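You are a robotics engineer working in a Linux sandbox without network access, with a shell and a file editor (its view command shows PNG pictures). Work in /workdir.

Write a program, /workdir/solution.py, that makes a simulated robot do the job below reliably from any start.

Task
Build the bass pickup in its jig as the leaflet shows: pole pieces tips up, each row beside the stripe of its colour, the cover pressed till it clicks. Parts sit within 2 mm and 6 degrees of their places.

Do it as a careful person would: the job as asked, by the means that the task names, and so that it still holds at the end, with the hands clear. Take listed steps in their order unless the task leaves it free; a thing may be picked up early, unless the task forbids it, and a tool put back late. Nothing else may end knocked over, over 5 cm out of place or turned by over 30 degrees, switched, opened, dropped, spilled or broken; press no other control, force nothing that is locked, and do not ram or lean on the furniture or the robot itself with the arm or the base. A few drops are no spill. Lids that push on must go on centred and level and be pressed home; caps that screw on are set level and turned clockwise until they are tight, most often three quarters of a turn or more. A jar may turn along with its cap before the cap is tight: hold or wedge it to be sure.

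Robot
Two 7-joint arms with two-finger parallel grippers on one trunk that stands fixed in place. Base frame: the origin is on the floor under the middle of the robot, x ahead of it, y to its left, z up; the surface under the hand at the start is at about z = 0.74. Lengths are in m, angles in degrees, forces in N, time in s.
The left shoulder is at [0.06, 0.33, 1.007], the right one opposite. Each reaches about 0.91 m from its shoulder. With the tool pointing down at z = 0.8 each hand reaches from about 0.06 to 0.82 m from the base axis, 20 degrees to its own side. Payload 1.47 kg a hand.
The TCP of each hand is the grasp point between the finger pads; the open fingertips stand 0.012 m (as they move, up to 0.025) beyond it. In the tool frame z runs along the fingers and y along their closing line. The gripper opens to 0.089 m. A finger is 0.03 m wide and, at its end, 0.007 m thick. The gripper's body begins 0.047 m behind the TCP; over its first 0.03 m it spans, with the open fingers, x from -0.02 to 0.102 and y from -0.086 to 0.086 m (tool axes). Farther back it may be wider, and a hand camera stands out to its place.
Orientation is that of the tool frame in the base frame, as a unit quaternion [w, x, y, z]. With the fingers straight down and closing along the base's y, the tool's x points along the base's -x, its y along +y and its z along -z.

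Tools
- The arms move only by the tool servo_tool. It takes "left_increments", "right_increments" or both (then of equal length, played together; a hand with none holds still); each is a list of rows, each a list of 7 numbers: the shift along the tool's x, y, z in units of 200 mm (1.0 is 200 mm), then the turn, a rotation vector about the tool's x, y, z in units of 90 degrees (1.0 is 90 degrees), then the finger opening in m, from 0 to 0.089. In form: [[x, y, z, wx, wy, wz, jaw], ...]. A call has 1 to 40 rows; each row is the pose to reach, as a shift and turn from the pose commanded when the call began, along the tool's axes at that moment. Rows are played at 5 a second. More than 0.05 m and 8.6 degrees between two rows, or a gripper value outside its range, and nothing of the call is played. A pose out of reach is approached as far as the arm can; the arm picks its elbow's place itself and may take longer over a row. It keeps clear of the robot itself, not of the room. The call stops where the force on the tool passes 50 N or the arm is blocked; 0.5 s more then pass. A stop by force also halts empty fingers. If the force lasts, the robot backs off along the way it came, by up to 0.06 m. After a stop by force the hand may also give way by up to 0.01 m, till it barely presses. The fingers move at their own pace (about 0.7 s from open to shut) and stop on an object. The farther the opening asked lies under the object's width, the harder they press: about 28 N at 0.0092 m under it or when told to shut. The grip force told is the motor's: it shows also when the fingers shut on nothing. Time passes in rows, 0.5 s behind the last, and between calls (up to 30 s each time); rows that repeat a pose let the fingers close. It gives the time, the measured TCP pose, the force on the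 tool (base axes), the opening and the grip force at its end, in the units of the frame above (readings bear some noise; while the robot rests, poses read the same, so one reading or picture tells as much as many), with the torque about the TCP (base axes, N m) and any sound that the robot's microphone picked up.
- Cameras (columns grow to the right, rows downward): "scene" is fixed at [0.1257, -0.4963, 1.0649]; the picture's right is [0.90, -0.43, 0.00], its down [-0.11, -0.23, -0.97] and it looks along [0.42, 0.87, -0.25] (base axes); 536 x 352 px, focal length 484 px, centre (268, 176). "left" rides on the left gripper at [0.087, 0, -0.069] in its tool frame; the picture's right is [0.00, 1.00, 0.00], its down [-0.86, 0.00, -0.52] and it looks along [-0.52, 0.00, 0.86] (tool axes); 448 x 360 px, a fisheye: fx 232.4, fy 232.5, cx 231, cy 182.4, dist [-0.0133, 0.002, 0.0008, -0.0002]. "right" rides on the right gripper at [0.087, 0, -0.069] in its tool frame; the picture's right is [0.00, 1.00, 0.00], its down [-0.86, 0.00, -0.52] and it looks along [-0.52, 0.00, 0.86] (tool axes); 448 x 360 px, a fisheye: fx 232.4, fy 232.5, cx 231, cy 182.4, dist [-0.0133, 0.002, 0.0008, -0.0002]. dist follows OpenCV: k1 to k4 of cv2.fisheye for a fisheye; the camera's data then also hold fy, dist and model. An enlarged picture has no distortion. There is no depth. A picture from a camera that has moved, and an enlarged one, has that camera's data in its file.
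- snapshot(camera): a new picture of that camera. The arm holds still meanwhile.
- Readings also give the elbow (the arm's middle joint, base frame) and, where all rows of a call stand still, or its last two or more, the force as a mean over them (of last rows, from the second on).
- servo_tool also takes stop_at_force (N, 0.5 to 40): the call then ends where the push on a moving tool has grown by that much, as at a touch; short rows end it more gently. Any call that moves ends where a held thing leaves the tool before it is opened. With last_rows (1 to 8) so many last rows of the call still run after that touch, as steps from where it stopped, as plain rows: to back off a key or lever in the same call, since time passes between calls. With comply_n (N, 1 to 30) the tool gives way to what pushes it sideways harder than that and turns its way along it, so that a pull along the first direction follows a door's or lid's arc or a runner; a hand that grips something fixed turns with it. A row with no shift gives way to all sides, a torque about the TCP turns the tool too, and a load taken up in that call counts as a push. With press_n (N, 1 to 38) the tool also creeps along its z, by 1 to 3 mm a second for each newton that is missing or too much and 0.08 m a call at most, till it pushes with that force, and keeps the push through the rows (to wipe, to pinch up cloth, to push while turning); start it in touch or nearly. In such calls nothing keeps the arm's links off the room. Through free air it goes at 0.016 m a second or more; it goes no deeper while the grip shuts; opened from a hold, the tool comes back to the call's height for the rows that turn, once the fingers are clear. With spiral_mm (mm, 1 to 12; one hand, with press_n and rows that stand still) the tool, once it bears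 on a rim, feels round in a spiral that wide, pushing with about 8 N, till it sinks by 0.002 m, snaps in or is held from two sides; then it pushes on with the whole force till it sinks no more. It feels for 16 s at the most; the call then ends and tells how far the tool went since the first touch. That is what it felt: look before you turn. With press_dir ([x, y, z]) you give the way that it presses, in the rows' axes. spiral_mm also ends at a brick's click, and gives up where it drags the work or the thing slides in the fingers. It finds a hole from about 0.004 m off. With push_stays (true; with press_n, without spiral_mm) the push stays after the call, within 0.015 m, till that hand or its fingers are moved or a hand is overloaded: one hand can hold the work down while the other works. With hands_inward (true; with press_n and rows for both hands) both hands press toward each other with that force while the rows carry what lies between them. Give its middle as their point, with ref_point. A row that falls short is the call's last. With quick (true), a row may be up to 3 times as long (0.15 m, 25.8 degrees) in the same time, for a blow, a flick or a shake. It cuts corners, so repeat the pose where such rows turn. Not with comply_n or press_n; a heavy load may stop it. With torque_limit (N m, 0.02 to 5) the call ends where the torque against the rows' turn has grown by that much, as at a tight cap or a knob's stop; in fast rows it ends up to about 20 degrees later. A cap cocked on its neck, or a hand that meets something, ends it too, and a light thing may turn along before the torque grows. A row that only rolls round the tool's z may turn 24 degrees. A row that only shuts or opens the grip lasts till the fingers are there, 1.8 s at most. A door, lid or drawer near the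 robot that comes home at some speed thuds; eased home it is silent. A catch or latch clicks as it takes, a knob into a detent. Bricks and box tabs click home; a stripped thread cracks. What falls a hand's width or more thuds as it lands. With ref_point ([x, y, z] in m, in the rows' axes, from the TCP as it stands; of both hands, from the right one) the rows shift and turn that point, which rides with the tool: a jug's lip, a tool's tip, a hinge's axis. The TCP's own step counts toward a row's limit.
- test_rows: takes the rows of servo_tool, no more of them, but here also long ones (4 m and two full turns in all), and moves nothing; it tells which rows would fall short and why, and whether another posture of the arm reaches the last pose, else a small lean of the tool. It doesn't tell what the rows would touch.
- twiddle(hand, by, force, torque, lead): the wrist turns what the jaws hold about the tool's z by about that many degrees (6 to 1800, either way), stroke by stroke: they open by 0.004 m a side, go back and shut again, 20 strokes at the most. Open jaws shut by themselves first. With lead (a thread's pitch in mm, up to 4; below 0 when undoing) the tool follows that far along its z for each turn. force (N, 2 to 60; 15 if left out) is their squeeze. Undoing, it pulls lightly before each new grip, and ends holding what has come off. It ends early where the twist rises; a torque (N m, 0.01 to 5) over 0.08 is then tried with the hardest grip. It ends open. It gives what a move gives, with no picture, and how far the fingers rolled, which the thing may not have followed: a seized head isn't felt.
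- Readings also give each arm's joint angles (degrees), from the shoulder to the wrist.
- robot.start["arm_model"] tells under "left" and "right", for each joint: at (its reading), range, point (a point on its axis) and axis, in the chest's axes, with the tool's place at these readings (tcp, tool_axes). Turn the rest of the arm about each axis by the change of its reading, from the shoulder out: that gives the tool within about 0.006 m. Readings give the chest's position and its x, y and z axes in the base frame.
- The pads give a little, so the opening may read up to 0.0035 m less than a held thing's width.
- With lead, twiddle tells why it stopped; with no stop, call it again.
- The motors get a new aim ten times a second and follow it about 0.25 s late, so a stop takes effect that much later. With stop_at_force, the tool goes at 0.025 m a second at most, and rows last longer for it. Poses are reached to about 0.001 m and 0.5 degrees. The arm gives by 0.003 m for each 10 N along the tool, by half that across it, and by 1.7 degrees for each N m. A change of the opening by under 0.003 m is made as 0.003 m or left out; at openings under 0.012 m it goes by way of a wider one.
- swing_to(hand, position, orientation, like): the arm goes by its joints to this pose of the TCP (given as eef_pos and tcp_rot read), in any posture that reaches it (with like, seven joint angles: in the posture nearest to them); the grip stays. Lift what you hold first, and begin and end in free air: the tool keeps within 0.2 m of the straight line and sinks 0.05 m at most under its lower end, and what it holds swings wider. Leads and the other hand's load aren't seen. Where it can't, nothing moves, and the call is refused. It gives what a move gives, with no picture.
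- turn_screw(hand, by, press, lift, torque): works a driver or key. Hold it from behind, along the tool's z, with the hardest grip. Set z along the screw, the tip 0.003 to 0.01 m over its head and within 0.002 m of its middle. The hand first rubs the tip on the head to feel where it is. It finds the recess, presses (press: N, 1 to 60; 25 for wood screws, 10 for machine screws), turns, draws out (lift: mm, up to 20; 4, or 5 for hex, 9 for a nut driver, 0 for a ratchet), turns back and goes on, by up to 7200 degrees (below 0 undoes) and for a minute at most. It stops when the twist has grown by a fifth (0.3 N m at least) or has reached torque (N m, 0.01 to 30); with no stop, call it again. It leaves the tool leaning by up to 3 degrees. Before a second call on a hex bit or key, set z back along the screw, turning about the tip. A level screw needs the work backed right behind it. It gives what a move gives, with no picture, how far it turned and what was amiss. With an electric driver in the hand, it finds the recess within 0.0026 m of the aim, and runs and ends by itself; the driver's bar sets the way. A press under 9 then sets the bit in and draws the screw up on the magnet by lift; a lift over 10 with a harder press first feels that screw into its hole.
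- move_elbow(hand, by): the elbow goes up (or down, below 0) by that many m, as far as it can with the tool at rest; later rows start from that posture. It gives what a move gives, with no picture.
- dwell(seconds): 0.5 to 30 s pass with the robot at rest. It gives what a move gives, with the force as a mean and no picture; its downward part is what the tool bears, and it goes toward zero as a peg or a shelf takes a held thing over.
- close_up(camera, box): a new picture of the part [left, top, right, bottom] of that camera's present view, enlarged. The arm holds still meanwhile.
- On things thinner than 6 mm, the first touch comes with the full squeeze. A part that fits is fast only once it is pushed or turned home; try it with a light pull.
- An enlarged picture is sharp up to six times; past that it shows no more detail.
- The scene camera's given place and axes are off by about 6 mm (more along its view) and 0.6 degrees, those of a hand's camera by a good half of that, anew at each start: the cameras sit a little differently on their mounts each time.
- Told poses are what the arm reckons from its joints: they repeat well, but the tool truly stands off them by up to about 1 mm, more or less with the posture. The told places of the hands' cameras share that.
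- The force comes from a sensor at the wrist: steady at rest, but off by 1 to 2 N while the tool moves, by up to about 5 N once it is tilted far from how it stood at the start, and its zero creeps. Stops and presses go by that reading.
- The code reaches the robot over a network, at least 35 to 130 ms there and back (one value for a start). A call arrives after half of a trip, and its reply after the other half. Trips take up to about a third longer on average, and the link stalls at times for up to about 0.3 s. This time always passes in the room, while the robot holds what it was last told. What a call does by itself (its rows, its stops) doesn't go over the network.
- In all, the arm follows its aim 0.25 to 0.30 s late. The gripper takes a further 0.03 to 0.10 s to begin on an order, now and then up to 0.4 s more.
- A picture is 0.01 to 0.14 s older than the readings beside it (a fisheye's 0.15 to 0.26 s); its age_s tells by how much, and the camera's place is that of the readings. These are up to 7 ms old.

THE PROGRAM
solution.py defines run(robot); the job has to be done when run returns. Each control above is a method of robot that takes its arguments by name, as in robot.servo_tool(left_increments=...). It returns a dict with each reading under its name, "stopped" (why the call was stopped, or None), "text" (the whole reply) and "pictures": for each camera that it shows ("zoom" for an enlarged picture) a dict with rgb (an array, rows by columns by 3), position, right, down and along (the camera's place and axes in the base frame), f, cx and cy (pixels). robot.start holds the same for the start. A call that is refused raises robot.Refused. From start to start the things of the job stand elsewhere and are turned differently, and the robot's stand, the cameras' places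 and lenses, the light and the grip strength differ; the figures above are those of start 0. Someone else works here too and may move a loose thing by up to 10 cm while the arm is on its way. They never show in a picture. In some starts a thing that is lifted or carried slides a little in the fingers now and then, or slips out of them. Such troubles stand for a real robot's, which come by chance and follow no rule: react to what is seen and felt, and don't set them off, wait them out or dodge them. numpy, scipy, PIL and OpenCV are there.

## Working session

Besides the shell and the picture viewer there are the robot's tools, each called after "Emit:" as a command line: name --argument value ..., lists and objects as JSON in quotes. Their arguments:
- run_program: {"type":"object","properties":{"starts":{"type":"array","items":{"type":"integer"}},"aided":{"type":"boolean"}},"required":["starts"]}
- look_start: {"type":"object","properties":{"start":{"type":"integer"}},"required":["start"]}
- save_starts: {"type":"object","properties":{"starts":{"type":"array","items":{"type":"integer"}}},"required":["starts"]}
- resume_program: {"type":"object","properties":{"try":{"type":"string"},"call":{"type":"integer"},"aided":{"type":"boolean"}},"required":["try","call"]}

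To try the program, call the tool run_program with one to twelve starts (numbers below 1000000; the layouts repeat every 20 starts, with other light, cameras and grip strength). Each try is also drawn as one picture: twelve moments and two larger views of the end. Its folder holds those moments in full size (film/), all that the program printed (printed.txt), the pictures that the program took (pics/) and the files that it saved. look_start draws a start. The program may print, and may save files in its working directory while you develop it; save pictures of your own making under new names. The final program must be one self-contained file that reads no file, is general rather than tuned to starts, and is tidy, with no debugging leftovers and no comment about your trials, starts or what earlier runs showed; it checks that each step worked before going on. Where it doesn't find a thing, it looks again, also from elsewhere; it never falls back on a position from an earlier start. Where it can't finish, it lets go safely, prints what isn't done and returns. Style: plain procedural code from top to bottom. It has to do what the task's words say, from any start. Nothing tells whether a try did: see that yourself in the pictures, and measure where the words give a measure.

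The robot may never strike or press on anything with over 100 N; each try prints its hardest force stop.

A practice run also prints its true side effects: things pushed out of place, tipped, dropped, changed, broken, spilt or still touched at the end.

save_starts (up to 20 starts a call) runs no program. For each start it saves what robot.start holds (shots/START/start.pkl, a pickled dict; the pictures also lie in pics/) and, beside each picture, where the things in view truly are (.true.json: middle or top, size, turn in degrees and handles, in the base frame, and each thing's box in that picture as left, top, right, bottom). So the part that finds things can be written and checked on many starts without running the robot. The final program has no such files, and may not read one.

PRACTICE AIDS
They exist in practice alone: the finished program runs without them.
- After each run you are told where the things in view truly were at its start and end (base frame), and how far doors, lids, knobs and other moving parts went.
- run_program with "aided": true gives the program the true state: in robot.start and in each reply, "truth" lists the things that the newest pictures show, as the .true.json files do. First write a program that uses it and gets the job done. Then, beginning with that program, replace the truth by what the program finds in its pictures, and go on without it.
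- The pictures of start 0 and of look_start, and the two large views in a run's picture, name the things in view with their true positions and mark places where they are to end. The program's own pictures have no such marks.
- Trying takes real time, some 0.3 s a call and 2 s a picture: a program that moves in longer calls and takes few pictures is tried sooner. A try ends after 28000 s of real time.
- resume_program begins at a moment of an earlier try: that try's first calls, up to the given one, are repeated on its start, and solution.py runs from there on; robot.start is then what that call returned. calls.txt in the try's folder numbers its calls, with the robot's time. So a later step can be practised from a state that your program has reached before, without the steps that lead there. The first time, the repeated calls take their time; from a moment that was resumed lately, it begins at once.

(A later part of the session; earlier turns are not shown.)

```bash
cd /workdir && cat src/p2.py
```

```text
# ------------------------------------------------------ what is on the table

def map_points(mask, z, stride=1):
    cells = np.argwhere(mask[::stride, ::stride]) * stride
    return np.column_stack([MAP_LOW + CELL * cells, np.full(len(cells), z)])


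def map_cells(points):
    cells = np.clip(np.rint((np.asarray(points)[..., :2] - MAP_LOW) / CELL), 0, np.array(MAP_SHAPE) - 1).astype(int)
    return cells[..., 0], cells[..., 1]


def chart(view, middle, half):
    """Enter in the map where the view shows wood and white paper, and where bare table has ever been seen."""
    first, last = (np.clip(((middle[:2] + h - MAP_LOW) / CELL).astype(int), 0, MAP_SHAPE) for h in (-half, half))
    for name, height in (("table", 0), ("white", 0), ("wood", BOARD)):
        _, rgb, seen = plan_view(view, MAP_LOW + first * CELL, MAP_LOW + (last - 0.5) * CELL,
                                 state["table"] + height, CELL)
        patch = state["map"][name][first[0]:last[0], first[1]:last[1]]
        patch[seen] = colours(rgb)[name][seen] | (patch[seen] & (name == "table"))


def tidied(mask, operation, size):
    return cv2.morphologyEx(mask.astype(np.uint8), operation, np.ones((size, size))) > 0


def chart_room():
    """The tall things, from the map: the wall at the table's left edge, the pedals on the right, the leaflet."""
    large = map_points(state["map"]["beyond"], 0, 6)
    x, y = (large - state["jig"][:3, 3])[:, :2].T
    state["tall"] = np.vstack([large[(abs(x - 0.1) < 0.15) & (abs(y + 0.42) < 0.12)] + (0, 0, state["table"] + z)
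                               for z in (PEDALS / 2, PEDALS)])
    bare = tidied(state["map"]["table"], cv2.MORPH_OPEN, 5)
    edge = int(np.percentile([np.flatnonzero(row)[-1] for row in bare if row.any()], 75))
    state["wall"] = MAP_LOW[1] + CELL * (edge + 2)
    white = tidied(state["map"]["white"][:, :edge - 5], cv2.MORPH_CLOSE, 5)
    _, labels, stats, _ = cv2.connectedComponentsWithStats(white.astype(np.uint8))
    areas = stats[1:, cv2.CC_STAT_AREA] * CELL ** 2
    if len(areas) == 0 or areas.max() < 0.015:
        return
    paper = labels == areas.argmax() + 1
    front = map_points(paper & (paper.cumsum(axis=0) == 1), state["table"])
    on_line, base = np.zeros(len(front), bool), None
    for yaw in range(-35, 36):
        depth = front @ frame(yaw=yaw)[:3, 0]
        votes = abs(depth[:, None] - depth) < 0.003
        if votes.sum(1).max() > on_line.sum():
            on_line = votes[votes.sum(1).argmax()]
            base = frame(front[on_line].mean(0), yaw)
    ends = np.sort(apply(np.linalg.inv(base), front[on_line])[:, 1])[[0, -1]]
    half = np.array([LEAFLET[0] / 2, (ends[1] - ends[0]) / 2 + 0.012, 0.004])
    face = base @ frame([-0.004, ends.mean(), 0], pitch=LEAFLET[1] - 90) @ frame([half[0], 0, 0])
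    state["leaflet"] = face, half
    state["tall"] = np.vstack([state["tall"], apply(face, grid(half[0], half[1], 0.007))])


def on_jig(points, margin=0.0):
    return (abs(apply(np.linalg.inv(state["jig"]), points)[..., :2]) < np.add((0.06, 0.05), margin)).all(-1)


def in_bounds(points):
    """Which points are over the working area: not behind the leaflet, nor over a large thing or off the table."""
    before = apply(np.linalg.inv(state["leaflet"][0]), points)[..., 2] > 0 if state["leaflet"] else True
    return before & (~state["map"]["beyond"][map_cells(points)] | on_jig(points, 0.04))


def on_level(view, points, z):
    """Where the sight lines through the points meet the level z."""
    eye = view["camera"][:3, 3]
    return eye + (points - eye) * (eye[2] - z) / (eye[2] - np.asarray(points)[..., 2:])


def spot_poles(view, middle, half):
    found, cell = [], 0.0007
    points, rgb, seen = plan_view(view, middle[:2] - half, middle[:2] + half, state["table"] + 0.016, cell)
    masks = colours(rgb)
    for kind in POLES:
        for patch, centre, length, width, _ in blobs(masks[kind] & seen & in_bounds(points), points, cell):
            cap = np.array([*centre, state["table"] + 0.016])
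            if length > 0.018 or width < 0.004 or on_jig(cap) or not seen[tidied(patch, cv2.MORPH_DILATE, 5)].all():
                continue
            distance = np.linalg.norm(points[..., :2] - centre, axis=-1)
            if (masks["table"] | masks["wood"])[(distance > 0.009) & (distance < 0.02)].mean() < 0.4:
                continue
            in_block = masks["wood"][(distance > 0.009) & (distance < 0.013)].mean() > 0.6
            f = frame(on_level(view, cap, state["table"] + SIZE[kind][2] + SOCKET * in_block))
            f, share = fit([view], kind, coarse_fit(view, kind, f, 0.004, 0), spans=(0.001, 0.0006))
            found.append(dict(kind=kind, frame=f, share=share))
    return found


def spot_slabs(view, middle, half):
    found, cell = [], 0.0012
    for kind, stand in (("plate", CORK), ("coil", 0), ("cover", 0)):
        z = state["table"] + stand + SIZE[kind][2]
        points, rgb, seen = plan_view(view, middle[:2] - half, middle[:2] + half, z, cell)
        seen &= in_bounds(on_level(view, points, state["table"]))
        mask = tidied(colours(rgb)[kind] & seen, cv2.MORPH_OPEN, 3)
        for _, centre, length, width, angle in blobs(mask, points, cell):
            if not (-0.02 < length - SIZE[kind][0] < 0.02 and -0.008 < width - SIZE[kind][1] < 0.018) \
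                    or on_jig([*centre, z]):
                continue
            results = []
            for top in {z, z - stand}:
                f = frame(on_level(view, (*centre, z), top), angle)
                results.append(fit([view], kind, coarse_fit(view, kind, f, 0.008, 6), rise=0.001,
                                   spans=(0.0015, 0.001, 0.0006)))
            f, share = max(results, key=lambda result: result[1])
            if share > 0.55:
                found.append(dict(kind=kind, frame=f, share=share))
    return found


def wholly_seen(view, thing, middle, half):
    points = apply(thing["frame"], corners(thing["kind"]))
    return bool((abs(points - middle)[:, :2] < half - 0.004).all() and in_sight(view, points, 0.006).all())


def take_stock(view, middle, half):
    """Bring the list of loose parts up to date with what the view shows around the middle."""
    def same(a, b):
        gap = np.linalg.norm(a["frame"][:2, 3] - b["frame"][:2, 3])
        return a["kind"] == b["kind"] and gap < (0.012 if a["kind"] in POLES else 0.022)

    found = spot_slabs(view, middle, half) + spot_poles(view, middle, half)
    for thing in state["things"]:
        if (abs(thing["frame"][:2, 3] - middle[:2]) < half).all() and not any(same(thing, new) for new in found):
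            f, share = fit([view], thing["kind"], coarse_fit(view, thing["kind"], thing["frame"], 0.004, 0))
            found += [dict(thing, frame=f, share=share)] * (share > 0.7)
    state["things"] = found + [thing for thing in state["things"] if not any(same(thing, new) for new in found)
                               and not wholly_seen(view, thing, middle, half)]
    return found


def survey(yaw=90):
    """Look over the whole table around the jig and list the loose parts."""
    x, y = state["jig"][:2, 3]
    tiles = []
    for aside in (0.27, 0.08, -0.11, -0.3):
        middle = np.array([x - 0.02, y + aside, state["table"]])
        if travel(viewpoint(middle - (0.02, max(aside - 0.17, 0), 0), yaw, 0.24, 0.01)):
            tiles += [(look(frame(middle + (dx, 0, 0)), 0.17, 0.17), middle + (dx, 0, 0)) for dx in (-0.11, 0.11)]
    for view, middle in tiles:
        chart(view, middle, 0.2)
    state["map"]["beyond"] = tidied(~tidied(state["map"]["table"], cv2.MORPH_OPEN, 3), cv2.MORPH_OPEN, 45)
    if state["leaflet"] is None and tiles:
        chart_room()
    state["things"] = []
    for view, middle in tiles:
        state["things"] += [thing for thing in spot_slabs(view, middle, 0.19) + spot_poles(view, middle, 0.19)]
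    things, state["things"] = sorted(state["things"], key=lambda thing: -thing["share"]), []
    for thing in things:
        if not any(np.linalg.norm(thing["frame"][:2, 3] - other["frame"][:2, 3]) < 0.014 for other in state["things"]):
            state["things"].append(thing)


# --------------------------------------------------------- keeping clear

def solids(but=None):
    """All that is known to stand about, as boxes: the frame of the top, the size and the material."""
    boxes = [(state["jig"] @ frame(top), size, material) for top, size, material in JIG]
    for thing in state["things"] + state["built"]:
        kind, f = thing["kind"], thing["frame"]
        if thing is not but and kind in POLES:
            boxes += [(f, (*SIZE[kind][:2], CAP), kind),
                      (f @ frame([0, 0, -CAP]), np.array(SIZE[kind]) - (0, 0, CAP), "steel")]
        elif thing is not but:
            boxes.append((f, SIZE[kind], kind))
        if thing is not but and kind == "plate":
            boxes += [(f @ frame([u, v, PIN]), (0.004, 0.004, PIN), kind) for u in (-0.019, 0.019) for v in ROW.values()]
    return boxes


def obstacles(point, but=None, radius=0.17):
    """Points on what stands near the point, and on the leaflet."""
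    low = [map_points(tidied(state["map"]["wood"], cv2.MORPH_OPEN, 3), state["table"] + BOARD - 0.0004)]
    for f, (length, width, height), _ in solids(but):
        for depth in (0,) if is_level(f) else (0, height / 2, height):
            low.append(apply(f, grid(length / 2, width / 2, 0.004) - (0, 0, depth)))
    low = np.vstack(low)
    return np.vstack([points[np.linalg.norm(points[:, :2] - point[:2], axis=1) < reach]
                      for points, reach in ((low, radius - 0.08), (state["tall"], radius))])


def handy_place():
    """Where the hand in use works best, within the left one's reach."""
    return state["jig"][:2, 3] - (0.04, 0 if state["hand"] == "left" else 0.17)


def free_stance(stance, gap=0.015):
    """The stance, drawn toward the middle of the work till it is in reach and clear of the tall things."""
    stance, middle = np.array(stance, float), handy_place() - (0.06, 0.02)
    for _ in range(40):
        stance[3] = yaw_of_roll(stance, np.clip(wrist_roll(stance), 40, 350))
        if in_reach(stance) and clearance(tool_frame(stance), state["jaw"], state["tall"]) > gap \
                and posture(stance) is not None:
            break
        stance[:2] += 0.006 * (middle - stance[:2]) / max(np.linalg.norm(middle - stance[:2]), 0.006)
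    return stance


def viewpoint(point, yaw, height=0.085, back=0.035):
    """A free stance to look at the point from; where it has to stand back, it is higher, to see past the fingers."""
    stance = free_stance(stance_facing(point, yaw, height, back))
    beyond = (point - stance[:3]) @ frame(yaw=stance[3])[:3, 0]
    return free_stance(raised(stance, max(beyond + 0.01, 0)))


# ------------------------------------------------- a part that lies anyhow

def evidence(view, kind):
    """For each pixel: how much it speaks for the part's two materials, and how far off known things are."""
    rows, columns = np.indices(view["rgb"].shape[:2])[:, 1::2, 1::2].reshape(2, -1)
    rays = np.column_stack([columns - view["cx"], rows - view["cy"], np.full(len(rows), view["f"])]) / view["f"]
    eye, ends = view["camera"][:3, 3], apply(view["camera"], rays)
    depth = (eye[2] - state["table"]) / np.maximum(eye[2] - ends[:, 2], 0.1)
    known = np.full(len(rays), "table")
    for f, size, material in solids():
        to_box, half = np.linalg.inv(f), np.array(size) * (0.5, 0.5, 1)
        hit = entry(apply(to_box, eye), apply(to_box, ends), -half, half * (1, 1, 0))
        known[hit < depth], depth = "steel" if material == "cover" else material, np.minimum(hit, depth)

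    def image(values):
        small = values.reshape(len(view["rgb"]) // 2, -1).astype(np.float32)
        return cv2.resize(small, view["rgb"].shape[1::-1], interpolation=cv2.INTER_NEAREST)

    ground = apply(view["camera"], rays * depth[:, None])
    seen = image(in_sight(view, ground) & in_bounds(ground))
    masks, spread = colours(cv2.GaussianBlur(view["rgb"], (0, 0), 0.8)), 0.001 * view["f"] / np.median(depth)
    layers = []
    for material, weight in ((kind, 2), ("steel", 0.8)) if kind in POLES else ((kind, 1),) * 2:
        expected = cv2.GaussianBlur(image(known == material.replace("cover", "steel")), (0, 0), spread) > 0.1
        layer = seen * weight * np.where(masks[material], np.where(expected, 0.2, 1), -0.6)
        layers.append(cv2.GaussianBlur(layer.astype(np.float32), (0, 0), spread / 2))
    return np.array(layers + [image(depth)])


def skin(kind):
    """Points all over a part, from its middle, with their normals and areas."""
    a, b, c = np.array(SIZE[kind]) / 2
    spacing, radius = 0.0017 if kind in POLES else 0.006, b if kind == "coil" else 0.00475
    levels = np.linspace(-c + 0.0005, c - 0.0005, int(2 * c / spacing) + 1)
    rows = [[u, v, z, du, dv, 0, spacing * 2 * c / len(levels)]
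            for u, v, _, du, dv, _, _ in ring(a, b, radius, spacing) for z in levels]
    for inset in np.arange(0.0005, b, spacing):
        rows += [[u, v, side * c, 0, 0, side, spacing * min(spacing, inset + spacing / 2)] for side in (-1, 1)
                 for u, v in ring(a - inset, b - inset, max(radius - inset, 0), spacing)[:, :2]]
    return np.split(np.array(rows), [3, 6], axis=1)


def search(views, kind, place, half):
    """The frame in which the part best covers what the views show of its colours, and how well it does."""
    layers, (points, normals, areas) = [evidence(view, kind) for view in views], skin(kind)
    steel = (points[:, 2] < SIZE[kind][2] / 2 - CAP) & (kind in POLES)
    weights = areas.ravel() / (np.prod(sorted(SIZE[kind])[1:]) * len(views))
    chance = np.random.default_rng(0)

    def sample(view, layer, spots):
        u, v = np.rint(project(view, spots.reshape(-1, 3))).astype(int).T
        values = layer[:, v.clip(0, layer.shape[1] - 1), u.clip(0, layer.shape[2] - 1)].reshape(3, *spots.shape[:-1])
        return values[:2] * ((spots - view["camera"][:3, 3]) @ view["camera"][:3, 2] < values[2] + 0.002)

    def merits(middles, turns):
        spots, outward = (v @ turns.as_matrix().transpose(0, 2, 1) for v in (points, normals))
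        spots += middles[:, None]
        foot = spots[..., 2].min(1) - state["table"]
        merit = -100 * abs(foot - foot.clip(0, 0.04)) - ~in_bounds(middles)
        for view, layer in zip(views, layers):
            to_eye = view["camera"][:3, 3] - middles
            distance = np.linalg.norm(to_eye, axis=1)
            to_eye /= distance[:, None]
            facing = np.maximum(np.einsum("npk,nk->np", outward, to_eye), 0)
            bright = 2 * facing * outward[..., 2] - to_eye[:, 2:] > 0.2  # where steel mirrors the ceiling
            values = sample(view, layer, spots)
            scale = (np.linalg.norm(view["camera"][:3, 3] - place) / distance) ** 2
            merit += (np.where(steel, values[1] * bright, values[0]) * facing) @ weights * scale
        return merit

    cells = np.vstack([grid(half, half, half / 50) + (*place[:2], state["table"] + z)
                       for z in np.arange(0.004, 0.05, 0.003)])
    votes = in_bounds(cells) * sum(sample(view, layer, cells)[0].clip(0) ** 2 for view, layer in zip(views, layers))
    seeds = cells[chance.choice(np.argsort(-votes)[:30 if kind in POLES else 1000], 2000)]
    lean = chance.normal(0, 2 if kind in POLES else 0.4, (2000, 3))
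    turns = Rotation.from_euler("z", chance.uniform(0, 2 * np.pi, (2000, 1))) * Rotation.from_rotvec(lean)
    middles = seeds - turns.apply(points[~steel].mean(0))
    for step in 0.75 ** np.arange(13):
        merit = merits(middles, turns)
        parents = np.repeat(np.argsort(-merit)[:60], 10)
        scatter = step * (np.arange(600) % 10 > 0)[:, None] * chance.normal(size=(2, 600, 3))
        middles = middles[parents] + scatter[0] * SIZE[kind][0] ** 0.5 * 0.02
        turns = Rotation.from_rotvec(scatter[1] * 0.35) * turns[parents]
    f = frame(middles[0])
    f[:3, :3] = turns[0].as_matrix()
    return f @ frame([0, 0, SIZE[kind][2] / 2]), float(merit.max())


def refined(views, kind, f):
    """The searched frame, right side up, and fitted to the part's edges if they can be made out."""
    if kind in POLES:
        f = frame(f[:3, 3], np.degrees(np.arctan2(f[1, 2], f[0, 2])), np.degrees(np.arccos(f[2, 2])))
        start, lean, enough = frame(apply(f, [0, 0, -CAP / 2]) + (0, 0, CAP / 2)), 0.01, 0.85
    else:
        f = f @ frame([0, 0, -SIZE[kind][2]], pitch=180) if f[2, 2] < 0 else f
        start, lean, enough = f, 5, 0.5
    if f[2, 2] > 0.55:
        fitted = fit(views, kind, start, rise=0.004, lean=lean, spans=(0.004, 0.002, 0.001))[0]
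        share = np.median([fit([view], kind, fitted, spans=(0.001, 0.0006))[1] for view in views])
        dbg('hunt share', round(share, 2))
        f = fitted if share > enough else f
    return frame(f[:3, 3], heading(f)) if is_level(f) else f


def hunt(kind, place):
    """Look for a part near the place from all round, first widely, then closely. Returns it, or None."""
    place, sides = np.array([*place[:2], state["table"] + 0.01]), [(90, -1), (90, 1), (270, 1), (270, -1)]
    set_jaw(0.035)
    for half, height in ((0.12, 0.14), (SIZE[kind][0] / 2 + 0.02, 0.085)):
        views = [look(frame(place), half, half) for yaw, side in sides
                 if travel(viewpoint(place + (0.45 * side * height, 0, 0), yaw, height, 0.03))]
        for view in views:
            chart(view, place, half)
        f, merit = search(views, kind, place, half) if len(views) > 1 else (None, 0)
        dbg('hunt', kind, len(views), f is not None and described(kind, f), 'merit', round(merit, 2))
        if merit < 0.3:
            return None
        place, sides = middle_of(kind, f), sides[::-1]
    f = refined(views, kind, f)
    dbg('hunt fit', described(kind, f))
    state["things"].append(dict(kind=kind, frame=f))
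    return state["things"][-1]
```

```bash
cd /workdir && cat src/p3.py
```

```text
# ------------------------------------------------------------- taking a part

def landing(kind, grip, width):
    """How to set a part down: the hand's pitch, the point that meets the table, and whether the part then stands."""
    x, _, z = (tool_frame(np.zeros(5)) @ grip)[:3, 2 if kind in POLES else 0]
    upright = np.degrees(np.arctan2(-x, z) if kind in POLES else np.arctan(z / x))
    for pitch in (np.clip(upright, -30, 70), 45 * (z < -0.8)):
        hand = tool_frame([0, 0, 0, 0, pitch])
        body, tips = apply(hand @ grip, corners(kind)), apply(hand, grid(0.016, 0, 0.02) + (0, 0, fingertip(width)))
        stands = (hand @ grip)[2, 2] > 0.88 and body[:, 2].min() < tips[:, 2].min() + 0.002
        if stands or kind not in POLES:
            break
    return pitch, np.array([*body[:, :2].mean(0), min(body[:, 2].min(), tips[:, 2].min())]), stands


def grasps(kind, f):
    """The ways to take a part at the frame. From a grip that is not square it has to be set down again."""
    size, axes, level, pole = np.array(SIZE[kind]), f[:3, :3].T, is_level(f), kind in POLES
    slopes = abs(axes[:, 2])
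    depths = (0.006, 0.004, 0.002) if kind == "plate" else (GRIP[kind],) if level else (0.0085, 0.006)
    for across in np.flatnonzero(slopes[1:] < (0.3 if pole else 0.72)) + 1:
        along, up = sorted({0, 1, 2} - {across}, key=lambda k: slopes[k])
        ahead = np.cross(axes[across], UP)
        width = size @ abs(axes @ np.cross(UP, ahead)) / np.linalg.norm(ahead)
        offsets = (0.008, size[along] / 2 + 0.008) if pole else (0.01, 0.022, 0.032)
        for turn, offset, pitch, depth, gap in product(
                range(0, 360, 15 if pole and level else 180), (0, *offsets, *np.negative(offsets)),
                (0, 12, -12, 24, -24), depths, (0.004, 0.002)):
            yaw = np.degrees(np.arctan2(ahead[1], ahead[0])) + turn
            tip = middle_of(kind, f) + offset * apply(frame(yaw=turn % 180), axes[along])
            top = (middle_of(kind, f)[2] + np.clip(offset, -size[along] / 4, size[along] / 4) * axes[along, 2]
                   if pole else tip[2]) + (size[up] * slopes[up] - size[across] * slopes[across]) / 2
            tip[2] = max(top - depth, state["table"] + 0.001 + 0.016 * abs(np.sin(np.radians(pitch))))
            if (pole and offset and pitch) or tip[2] > top - 0.6 * depths[-1]:
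                continue
            stance = np.array([*tip, wrist_yaw(tip, yaw), pitch])
            stance[:3] -= tool_frame(stance)[:3, 2] * fingertip(width)
            square = level and pitch == 0 and abs(offset) < 0.011
            handy = square or pole and not level and landing(kind, between(tool_frame(stance), f), width)[2]
            cost = (0.003 * (not handy) + 0.00004 * abs(pitch) + (0.06 if pole else 0.02) * abs(offset)
                    + 0.3 * (0.004 - gap) + 0.4 * (depths[0] - depth) + 0.005 * slopes[across]
                    + 0.000002 * abs(wrist_roll(stance) - 100)
                    + sum(0.004 for other in state["tried"] if np.linalg.norm(other[:2] - stance[:2]) < 0.006
                          and abs(wrap(other[3] - yaw, 180)) < 20))
            yield dict(stance=stance, least=size[across], width=width, opening=width + 2 * gap, square=square, cost=cost,
                       sink=0.003 * (not level or top - tip[2] < 0.003))


def best_grasp(thing):
    """The way to take a part that leaves the most room for the least trouble, or None."""
    points, best = obstacles(thing["frame"][:3, 3], thing), None
    for way in sorted(grasps(thing["kind"], thing["frame"]), key=lambda way: way["cost"]):
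        if best and best["merit"] > 0.005 - way["cost"]:
            break
        if not in_reach(raised(way["stance"], 0.04)):
            continue
        hand = tool_frame(way["stance"])
        near = points[points[:, 2] > -extent(hand, way["width"], -UP) - 0.0003]
        gap = min(clearance(hand, way["opening"], near), clearance(hand, way["width"], near) + 0.002)
        way.update(gap=gap, merit=min(gap, 0.005) - way["cost"])
        if gap > -0.001 and not (best and best["merit"] > way["merit"]) and posture(way["stance"]) is not None:
            best = way
    return best


def forget(thing):
    state["things"] = [other for other in state["things"] if other is not thing]


def let_go(rise=0.025):
    state["held"] = None
    set_jaw(max(reading("opening") + 0.007, 0.0155))
    move(raised(state["stance"], rise), settle=0)


def lose_track(thing):
    forget(thing)
    state["leads"].append(thing["frame"][:3, 3])


def sight(thing, yaw):
    """Look at a part from above. Returns it as it stands now, or None if it doesn't, and the view."""
    kind, place = thing["kind"], thing["frame"][:3, 3]
    view, half = None, 0.06 if kind in POLES else 0.085
    if travel(viewpoint(place, yaw)):
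        view = look(frame(place), half, half)
        chart(view, place, half)
        near = [other for other in take_stock(view, place, half)
                if other["kind"] == kind and np.linalg.norm(other["frame"][:2, 3] - place[:2]) < 0.03]
        forget(thing)
        if near:
            thing = min(near, key=lambda other: np.linalg.norm(other["frame"][:2, 3] - place[:2]))
            dbg('first look', kind, place, 'moved', round(np.linalg.norm(thing['frame'][:2, 3] - place[:2]), 4), thing['frame'][:3, 3], 'share', round(thing['share'], 2))
            if thing["share"] > 0.55:
                return thing, view
    dbg('not sighted', kind, place)
    lose_track(thing)
    return None, view


def look_closely(thing, first):
    """The part's frame from a second view just over it; None if it doesn't stand there as thought."""
    kind, f = thing["kind"], thing["frame"]
    second = look(f, *(np.array(SIZE[kind][:2]) / 2 + 0.014))
    f = fit([first, second], kind, f, rise=0.004, spans=(0.003, 0.0015, 0.0008))[0]
    stand = f[2, 3] - state["table"] - SIZE[kind][2]
    usual = min((0, SOCKET if kind in POLES else CORK), key=lambda level: abs(level - stand))
    line = f[:3, 3] - second["camera"][:3, 3]
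    f[:3, 3] += 0.7 * (usual - stand) * line / line[2]
    f, share = fit([second], kind, f, spans=(0.001, 0.0005))
    dbg('second look', (f[:3, 3] - thing['frame'][:3, 3]) * 1000, 'height', round((stand - usual) * 1000, 1), 'share', round(share, 2))
    return f if share > 0.5 and abs(usual - stand) < 0.0025 else None


def take(thing, way, view=None):
    """Grip the part and lift it; after a first view, look again on the way down. Returns whether it is held."""
    kind, f, stance, over = thing["kind"], thing["frame"], way["stance"], state["stance"]
    dbg('way', ' '.join(f'{k} {np.round(v * 1.0, 4)}' for k, v in way.items()))
    set_jaw(way["opening"])
    if view is None or abs(stance[3] - over[3]) > 45:
        over = viewpoint(middle_of(kind, f), stance[3])
        if not travel(over):
            return False
    hover = max(apply(f, corners(kind))[:, 2].max() + 0.012, state["table"] + 0.03,
                *(top[2, 3] + 0.008 for top, _, _ in solids() if np.linalg.norm(top[:2, 3] - stance[:2]) < 0.09))
    rise = hover + fingertip(way["opening"]) - stance[2]
    if not shift(raised(stance, rise)):
        return False
    if view is not None:
        f = look_closely(thing, view)
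    if f is not None:
        stance = stance_of(f @ between(thing["frame"], tool_frame(stance)), stance[3])
        state["tried"].append(stance)
        move(raised(stance, rise - 0.006), settle=0)
        feel_down(stance[2] - way["sink"], 3)
        if tool()[2, 3] < stance[2] + 0.0012 + way["sink"] / 2:
            grip = between(tool_frame(state["stance"]), frame(f[:3, 3], stance[3]) if is_level(f) else f)
            grip[1, 3] += state["pad_middle"] - middle_of(kind, grip)[1]
            state["held"] = kind, grip
            forget(thing)
            set_jaw(way["least"] - 0.01)
            dbg('gripped', reading('opening'), reading('finger_force'), 'dz', (tool()[2, 3] - stance[2]) * 1000)
            if reading("opening") > way["width"] + 0.003:
                let_go(0)
        dbg('BUMP', (tool()[2, 3] - stance[2]) * 1000) if not state['held'] else None
        move(raised(stance, rise + 0.003), settle=0)
    shift(over)
    if state["held"]:
        state["tried"].pop()
    return state["held"] is not None


def free_spots(kind, rolls):
    """Places and yaws on the bare table with room for the part, the handiest first."""
    bare = tidied(state["map"]["table"], cv2.MORPH_CLOSE, 3) & ~tidied(state["map"]["wood"], cv2.MORPH_OPEN, 3)
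    for f, (length, width, _), _ in solids():
        bare[map_cells(apply(f, grid(length / 2, width / 2, CELL)))] = False
    room = cv2.distanceTransform(bare.astype(np.uint8), cv2.DIST_L2, 5) * CELL
    spots = map_points(room > 0.02, state["table"], 8)
    outline = grid(*np.array(SIZE[kind][:2]) / 2, 0.01)
    for least, spot, roll in product((0.028, 0.012), sorted(spots, key=lambda p: np.hypot(*p[:2] - handy_place())), rolls):
        yaw = yaw_of_roll(spot, roll)
        if room[map_cells(apply(frame(spot, yaw), outline))].min() > least:
            yield spot, yaw


def set_aside():
    """Set the held part down on a free spot, upright if it can be."""
    (kind, grip), width = state["held"], reading("opening")
    pitch, foot, stands = landing(kind, grip, width)
    high = state["table"] + 0.06 + extent(tool_frame(np.zeros(5)), width, -UP)
    for spot, yaw in free_spots(kind, (270, 300, 245, 95) if pitch > 30 else (110, 240, 60, 150)):
        stance = np.array([*spot - apply(frame(yaw=yaw), foot), yaw, pitch])
        upright = np.array([*stance[:2], high, yaw, 0])
        if not (in_reach(stance) and in_reach(upright)) or clearance(tool_frame(upright), 0.06, state["tall"]) < 0.03 \
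                or clearance(tool_frame(stance), width + 0.008, obstacles(spot, radius=0.25)) < 0.006 \
                or posture(stance) is None or not travel(upright):
            continue
        if move(at_height(stance, high)) and shift(raised(stance, 0.015)):
            feel_down(stance[2] - 0.006, 3)
        dbg('set aside', kind, spot, 'pitch', round(pitch), stands, 'dz', (tool()[2, 3] - stance[2]) * 1000, reading('joint angles'))
        if tool()[2, 3] < stance[2] + 0.005:
            let_go()
            if stands or kind not in POLES:
                state["things"].append(dict(kind=kind, frame=frame(spot + (0, 0, SIZE[kind][2]), yaw)))
            else:
                state["leads"].append(spot)
        move(at_height(stance, high), upright)
        if not state["held"]:
            return
    raise Failed(f"no free spot was found for the {kind} part")


def drag(thing):
    """Slide a part that can't be gripped where it is toward more room, with the fingertips pressed on it."""
    kind, f = thing["kind"], thing["frame"]
    middle, body = middle_of(kind, f), apply(f, skin(kind)[0] - (0, 0, SIZE[kind][2] / 2))
    points = obstacles(middle, thing, 0.25)
    plan_of_points = KDTree(points[:, :2])

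    def room(step):
        gaps = [plan_of_points.query((body + share * step)[:, :2])[0].min() for share in np.linspace(0.2, 1, 5)]
        return (min(gaps[-1], 0.025) + 4 * min(*gaps, 0.004) + in_bounds(body + step).mean()
                - 0.05 * np.linalg.norm((middle + step)[:2] - handy_place()))

    step = max((length * frame(yaw=yaw)[:3, 0] for length in (0.03, 0.08) for yaw in range(0, 360, 10)), key=room)
    tip = np.array([*middle[:2], body[np.linalg.norm((body - middle)[:, :2], axis=1) < 0.016, 2].max()])
    for pitch, turn in product((0, 24, -24), (0, 180, 90, 270)):
        stance = np.array([*tip, wrist_yaw(tip, heading(f) + turn), pitch])
        stance[:3] -= tool_frame(stance)[:3, 2] * fingertip(0)
        if all(in_reach(end) and clearance(tool_frame(raised(end, 0.002)), 0, points) > 0 and posture(end) is not None
               for end in (stance, stance + (*step, 0, 0))):
            set_jaw(0)
            if travel(raised(stance, 0.07)) and shift(raised(stance, 0.02)) and feel_down(stance[2] - 0.003, 3):
                dbg('drag', kind, stance, step, tool()[:3, 3], reading('wrist_force'))
                move(state["stance"] + (*step, 0, 0), pace=0.005, press_n=4)
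                dbg('dragged', tool()[:3, 3], reading('wrist_force'))
            move(raised(state["stance"], 0.03))
            return lose_track(thing)
    forget(thing)


def hand_over(thing):
    """The right hand brings a part to where the left one can take it. Returns whether there was a way to try."""
    use("right")
    way = best_grasp(thing)
    use("left")
    if way is None:
        return False
    rest()
    use("right")
    try:
        if take(thing, way):
            set_aside()
        else:
            lose_track(thing)
    finally:
        if not state["held"]:
            rest()
            use("left")
    return True


def fetch(kind):
    """End with a part of that kind held squarely in the left hand."""
    surveys = [90, 130, 50]
    for _ in range(30):
        choices = [thing for thing in state["things"] if thing["kind"] == kind]
        if state["leads"]:
            thing, view = hunt(kind, state["leads"].pop()), None
        elif choices:
            way, thing = max(((best_grasp(thing), thing) for thing in choices),
                             key=lambda choice: choice[0]["merit"] if choice[0] else -1)
            set_jaw(way["opening"] if way else 0.03)
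            thing, view = sight(thing, way["stance"][3] if way else 90)
        elif surveys:
            survey(surveys.pop(0))
            if not any(thing["kind"] == kind for thing in state["things"]) and len(surveys) == 2:
                state["leads"] = [state["jig"][:3, 3] + (x, y, 0) for y in (-0.38, 0.22, -0.18, 0.02) for x in (-0.16, 0.04)]
            continue
        else:
            break
        if thing is None:
            continue
        state["leads"].clear()
        way = best_grasp(thing)
        if way is None:
            dbg('NO GRASP', kind, thing['frame'][:3, 3])
            if not hand_over(thing):
                drag(thing)
        elif not take(thing, way, view):
            lose_track(thing)
        elif way["square"]:
            return
        else:
            set_aside()
    raise Failed(f"no {kind} part could be found and taken")


# ------------------------------------------------------------ putting it in

def measure_held(felt):
    """See how the part sits between the fingers. Returns the view, or None if the part can't be made out."""
    kind, grip = state["held"]
    guess, height, pole = tool() @ grip, SIZE[kind][2], kind in POLES
    view = look(guess @ frame([0, 0, -height]), *(np.array(SIZE[kind][:2]) / 2 + 0.014))
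    spans = (0.0008, 0.0005, 0.0003) if pole else (0.002, 0.0012, 0.0006, 0.0004)
    f, share = guess, 0.0
    for reach, turn in ((0, 0), (0.002, 0), (0.003, 4), (0.008, 16)):
        start = coarse_fit(view, kind, guess, reach, turn, (0, 2 if turn else 1, 4), True) if reach else guess
        result = fit([view], kind, start, rise=0.003 if turn else 0.0001 if felt else 0.0004,
                     lean=3 if turn or pole else 0.01, is_held=True, spans=spans)
        if result[1] > share + 0.05:
            f, share = result
        if share > 0.8:
            state["pad_middle"] = (state["pad_middle"] + between(tool(), f)[1, 3]) / 2
            break
    change = between(tool() @ grip, f)
    dbg('held', kind, reach, 'change', change[:3, 3] * 1000, Rotation.from_matrix(change[:3, :3]).as_rotvec(degrees=True), 'share', round(share, 2))
    if share < 0.5:
        return None
    pitch = -np.degrees(np.arcsin(f[2, 0]))
    foot = frame(apply(f, [0, 0, -height]), heading(f), pitch * (abs(pitch) > 2))
    state["held"] = kind, between(tool(), foot @ frame([0, 0, height]))
    return view


def put_in(seat, lip, engaged):
    """Lower the held part into its seat and let go. Returns the seat as it was last seen, or None.

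    A part that misses comes to rest at the lip's height over its seat; under the engaged height it is in.
    """
    kind, seat = state["held"][0], seat @ frame(yaw=180 * (abs(wrap(heading(seat) - 90)) > 90))

    def aim(height):
        return raised(stance_of(seat @ np.linalg.inv(state["held"][1]), 90), height)

    if not travel(aim(lip + 0.04)):
        return None
    for attempt, aside in enumerate(((0, 0), (0, 0), (0, 6), (0, -6), (6, 0), (-6, 0), (0, 12), (0, -12))):
        shift(aim(lip + 0.012))
        view = measure_held(attempt > 0)
        if view is None:
            return None
        if kind in POLES:
            to_mouth = frame([0, 0, lip - SIZE[kind][2]])
            mouth, share = fit([view], "hole", seat @ to_mouth, spans=(0.002, 0.001, 0.0005))
            dbg('hole', between(seat @ to_mouth, mouth)[:2, 3] * 1000, round(share, 2))
            seat = mouth @ np.linalg.inv(to_mouth) if share > 0.6 else seat
        move(aim(lip + 0.002) + np.array([*aside, 0, 0, 0]) * 0.0001, settle=1)
        touched = feel_down(aim(-0.002)[2])
        left = tool()[2, 3] - aim(0)[2]
        dbg('down', kind, attempt, 'touched', touched, 'left', round(left * 1000, 2), 'xy', (tool()[:2, 3] - aim(0)[:2]) * 1000, 'F', reading('wrist_force'))
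        if left < engaged:
            let_go()
            return seat
        if abs(left - lip) < 0.003 and kind in POLES:
            state["held"] = kind, state["held"][1] @ frame([0, 0, lip - left])
    return None


def inspect(kind, seat):
    """Look at the jig from above. Returns the frame of the part if it is seen at its seat, else None."""
    above = stance_facing(state["jig"][:3, 3], 90 + wrap(heading(seat) - 90, 180), 0.085, 0.04)
    shift(above)
    view = look(state["jig"] @ frame([0, 0, 0.02]), 0.06, 0.05)
    f, share = fit([view], kind, seat, spans=(0.002, 0.0012, 0.0006, 0.0004))
    off = between(seat, f)
    u, v = project(view, apply(f, grid(0.35 * SIZE[kind][0], 0.35 * SIZE[kind][1], 0.001))).astype(int).T
    coloured = colours(view["rgb"][v.clip(0, len(view["rgb"]) - 1), u.clip(0, view["rgb"].shape[1] - 1)])[kind].mean()
    dbg('inspect', kind, off[:3, 3] * 1000, round(heading(off), 2), 'coloured', round(coloured, 2), 'share', round(share, 2))
    return frame(f[:3, 3], heading(f)) if share > 0.4 and coloured > 0.4 and np.hypot(*off[:2, 3]) < 0.002 else None


def press_home(kind, seat):
    """Press the part down, the cover till it clicks. Returns its frame if it is felt and seen to sit, else None."""
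    state["clicked"] = False
    opening = 0.037 if kind == "cover" else 0
    proud = press(seat, 8 if kind == "coil" else 3, opening)
    if kind == "cover":
        for force in (22, 36, 40) if proud < 0.003 else ():
            if not state["clicked"]:
                press(seat, force, opening)
        proud = press(seat, 3, opening) if state["clicked"] else 1
    dbg(kind, 'felt', round(proud * 1000, 2))
    return inspect(kind, seat @ frame([0, 0, proud])) if abs(proud) < 0.0015 else None


def after_drop(kind, seat):
    """Lift the empty hand and look whether the part fell into its seat. Returns the seat if so, else None."""
    for _ in range(3):
        if move(raised(state["stance"], 0.012), settle=0):
            break
    set_jaw(0.03)
    return seat if on_jig(state["leads"][-1]) and inspect(kind, seat) is not None else None


def install(kind, seat, lip, engaged):
    """Fetch a part, put it in, and feel and see that it sits. Returns its frame."""
    for _ in range(8):
        try:
            fetch(kind)
            place = put_in(seat, lip, engaged)
            if place is None:
                set_aside()
        except Dropped:
            place = after_drop(kind, seat)
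        if place is not None:
            place = press_home(kind, place)
            if place is not None:
                state["built"].append(dict(kind=kind, frame=place))
                state["leads"].clear()
                return place
            state["leads"] = [seat[:3, 3]]
    raise Failed(f"the {kind} part would not go in")


def build():
    plate = install("plate", state["jig"] @ frame([0, 0, BED + SIZE["plate"][2]]), 0.002, 0.0015)
    plate = plate @ frame(yaw=180 * (abs(heading(between(state["jig"], plate))) > 90))
    coils = {colour: install("coil", plate @ frame([0, ROW[colour], SIZE["coil"][2]]), 0.008, 0.006)
             for colour in POLES}
    for colour, u in product(POLES, HOLES):
        install(colour, coils[colour] @ frame([-u, 0, SIZE[colour][2] - SIZE["coil"][2]]), 0.014, 0.009)
    install("cover", plate @ frame([0, 0, SIZE["cover"][2]]), 0.014, 0.003)
    dbg('DONE')


def run(robot):
    set_up(robot)
    try:
        use("right")
        rest()
        use("left")
        calibrate(find_jig())
        survey()
        dbg('things', '; '.join(f"{t['kind']} {t['frame'][:3, 3]} {t['share']:.2f}" for t in state['things']))
        build()
    except (Failed, robot.Refused) as reason:
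        print(f"Not done: {', '.join(STEPS[len(state['built']):])}; {reason}.")
    for step in (set_aside, rest) if state["held"] else (rest,):
        try:
            step()
        except (Failed, Dropped, robot.Refused) as reason:
            print(f"Not done: clearing up; {reason}.")
```

```bash
cd /workdir && sed -n 288,470p src/p1.py
```

```text
        last = stances[-1]
    while stances:
        batch, stances = stances[:18], stances[18:]
        if play(batch + batch[-1:] * (0 if stances else settle), **options):
            return False
    return bool(np.linalg.norm(tool()[:3, 3] - last[:3]) < 0.003)


def at_height(stance, z):
    return np.array([stance[0], stance[1], z, stance[3], stance[4]])


def raised(stance, by):
    return at_height(stance, stance[2] + by)


def set_jaw(opening):
    opening = float(np.clip(opening, 0, 0.089))
    if abs(opening - state["jaw"]) > 0.001:
        state["jaw"] = opening
        play([state["stance"]] * 2)


def feel_down(z, force=4.0):
    """Sink to height z. Returns whether something was touched on the way."""
    return not move(at_height(state["stance"], z), pace=0.004, settle=1, stop_at_force=force)


def extent(f, opening, direction):
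    """How far the hand at the frame, with what it holds, reaches in the direction."""
    reach = (gripper_boxes(opening) * (direction @ f[:3, :3])).max(axis=1).sum(axis=1).max() + direction @ f[:3, 3]
    if state["held"]:
        kind, grip = state["held"]
        reach = max(reach, (apply(f @ grip, corners(kind)) @ direction).max())
    return reach


def clearance(f, opening, points):
    """The least gap between the hand at the frame and the wall or the points; below 0 where they overlap."""
    local, gap = apply(np.linalg.inv(f), points), min(state["wall"] - extent(f, opening, LEFT), 0.05)
    for low, high in gripper_boxes(opening):
        outside = np.maximum(low - local, local - high)
        outside = outside[outside.max(axis=1, initial=-1) < gap]
        gap = (np.linalg.norm(np.maximum(outside, 0), axis=1) + np.minimum(outside.max(axis=1), 0)).min(initial=gap)
    return float(gap)


def path_is_free(first, last):
    """Whether the joints can go straight between two postures, clear of the room and high over the table."""
    gaps = []
    for angles in np.linspace(first, last, 30):
        f, _, gap = arm_at(angles)
        gaps.append([gap, clearance(f, state["jaw"], state["tall"]),
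                     -extent(f, state["jaw"], -UP) - state["table"] - 0.038])
    return bool((np.min(gaps, axis=0) > np.min([gaps[0], gaps[-1], [0.015] * 3], axis=0) - 0.004).all())


def swing(stance, angles, is_retreat=False):
    """Go to the stance by the joints, and back if something is in the way.

    Returns whether the hand arrived; None if the robot knows no such way.
    """
    goal, before = tool_frame(stance), (state["stance"], np.array(reading("joint angles")))
    x, y, z, w = Rotation.from_matrix(goal[:3, :3]).as_quat().tolist()
    try:
        reply = state["robot"].swing_to(hand=state["hand"], position=[float(v) for v in stance[:3]],
                                        orientation=[w, x, y, z], like=angles.tolist())
    except state["robot"].Refused:
        return None
    state.update(reply=reply, swaying=True, command=goal, stance=np.array(stance, float), samples=np.full(3, 3.0))
    dbg(*off_plan(angles)) if off_plan(angles) else None
    state["wall"] -= 0.008 * ("blocked" in str(reply["stopped"]))
    if not reply["stopped"] and np.linalg.norm(tool()[:3, 3] - stance[:3]) < 0.003:
        check_grip()
        return True
    state.update(command=tool(), stance=stance_of(tool(), stance[3]), samples=np.ones(3))
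    check_grip()
    dbg('NOT ARRIVED', stance, tool()[:3, 3], reading('wrist_force'))
    if not is_retreat:
        swing(*before, is_retreat=True)
    return False


def hub(stance):
    """A stance in the free air before the shoulder, with the wrist rolled as at the given one."""
    place = state["shoulder"] + (0.37, -0.15 * SIDE[state["hand"]], 0)
    return np.array([*place[:2], max(stance[2], state["table"] + 0.12),
                     yaw_of_roll(place, np.clip(wrist_roll(stance), 45, 340)), 0])


def plan(route):
    """A posture for each stance of the route, with a free path to it; None if there is none."""
    postures = [np.array(reading("joint angles"))]
    for stance in route:
        angles = posture(stance)
        if angles is None:
            return None
        turned_over = np.array([wrap(angles[0] + 180), -angles[1], wrap(angles[2] + 180), *angles[3:]])
        choices = [angles] + [turned_over] * int(postures[-1][1] < 0 and abs(turned_over[[0, 2]]).max() < 160)
        choices.sort(key=lambda choice: abs(choice - postures[-1]).max())
        postures.append(next((choice for choice in choices if path_is_free(postures[-1], choice)), None))
        if postures[-1] is None:
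            return None
    return postures[1:]


def shift(stance):
    """A short way through free air; by the joints if it can be, as that keeps the elbow off the wall."""
    postures = np.linalg.norm(stance[:3] - state["stance"][:3]) > 0.02 and plan([stance])
    arrived = swing(stance, postures[0]) if postures else None
    return move(stance) if arrived is None else arrived


def travel(stance):
    """Rise clear of the table's things and swing to the stance, if need be by a way round."""
    height = -extent(tool(), state["jaw"], -UP) - state["table"]
    if height < 0.055:
        shift(raised(state["stance"], 0.065 - height))
    start = state["stance"]
    halfway = raised((start + stance) / 2, 0.01)
    for stops in ([], [halfway], [hub(stance)], [hub(start)], [hub(start), hub(stance)]):
        postures = plan(stops + [stance])
        dbg('route', len(stops) + 1, stance, 'J', np.round(postures[-1])) if postures and (VERBOSE or stops) else None
        if postures:
            arrived = next((result for result in map(swing, stops + [stance], postures) if not result), True)
            if arrived is not None:
                return arrived
    dbg('NO ROUTE', stance)
    return False


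def rest():
    """Take the hand out of the other's way."""
    place = np.array([*state["shoulder"][:2], state["table"]]) + REST[state["hand"]]
    if not travel(np.array([*place, yaw_of_roll(place, np.clip(wrist_roll(state["stance"]), 45, 340)), 0])):
        raise Failed(f"the {state['hand']} arm could not be moved out of the way")


def press(top, force=3.0, opening=0.0, give=0.004):
    """Bring the fingertips down on a level top. Returns how far above it they stopped."""
    level = top[2, 3] + fingertip(opening)
    above = np.array([*top[:2, 3], level + give + 0.006, 90 + wrap(heading(top) - 90, 180), 0])
    if state["stance"][2] < above[2] - 0.002:
        move(at_height(state["stance"], above[2]), settle=0)
    set_jaw(opening)
    if not shift(above):
        raise Failed("the hand could not get over the jig")
    feel_down(level - give - force * 0.0005, force)
    height = tool()[2, 3] - level
    if not move(above, settle=0):
        move(above, settle=0)
    return float(height)


# ---------------------------------------------------------------- pictures

def told_camera(picture):
    f = frame(picture["position"])
    axes = np.stack([picture["right"], picture["down"], picture["along"]], axis=1)
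    f[:3, :3] = Rotation.from_matrix(axes).as_matrix()
    return f


def as_view(picture):
    """A picture with its corrected camera frame and with the table's colour made standard."""
    rgb = picture["rgb"].astype(np.float32)
    r, g, b = rgb[::3, ::3].reshape(-1, 3).T
    bluish = (g > 1.06 * r) & (g < 1.45 * r) & (b > 1.05 * g) & (b < 1.4 * g) & (g > 25)
    if bluish.mean() > 0.1:
        state["gain"] = TABLE_BLUE / np.median(np.stack([r, g, b], 1)[bluish], axis=0)
    told = told_camera(picture)
    return dict(picture, rgb=rgb * np.float32(state.get("gain", 1)), told=told, camera=told @ state["correction"],
                tool=tool(), opening=reading("opening"), held=state["held"])


def project(view, points):
    """Columns and rows of base-frame points; whole numbers are the pixels' middles."""
    x, y, z = ((points - view["camera"][:3, 3]) @ view["camera"][:3, :3]).T
    if view.get("model") == "fisheye":
        r = np.maximum(np.hypot(x, y), 1e-9)
        angle = np.arctan2(r, z)
        scale = angle * (1 + sum(k * angle ** (2 * i + 2) for i, k in enumerate(view["dist"]))) / r
    else:
```

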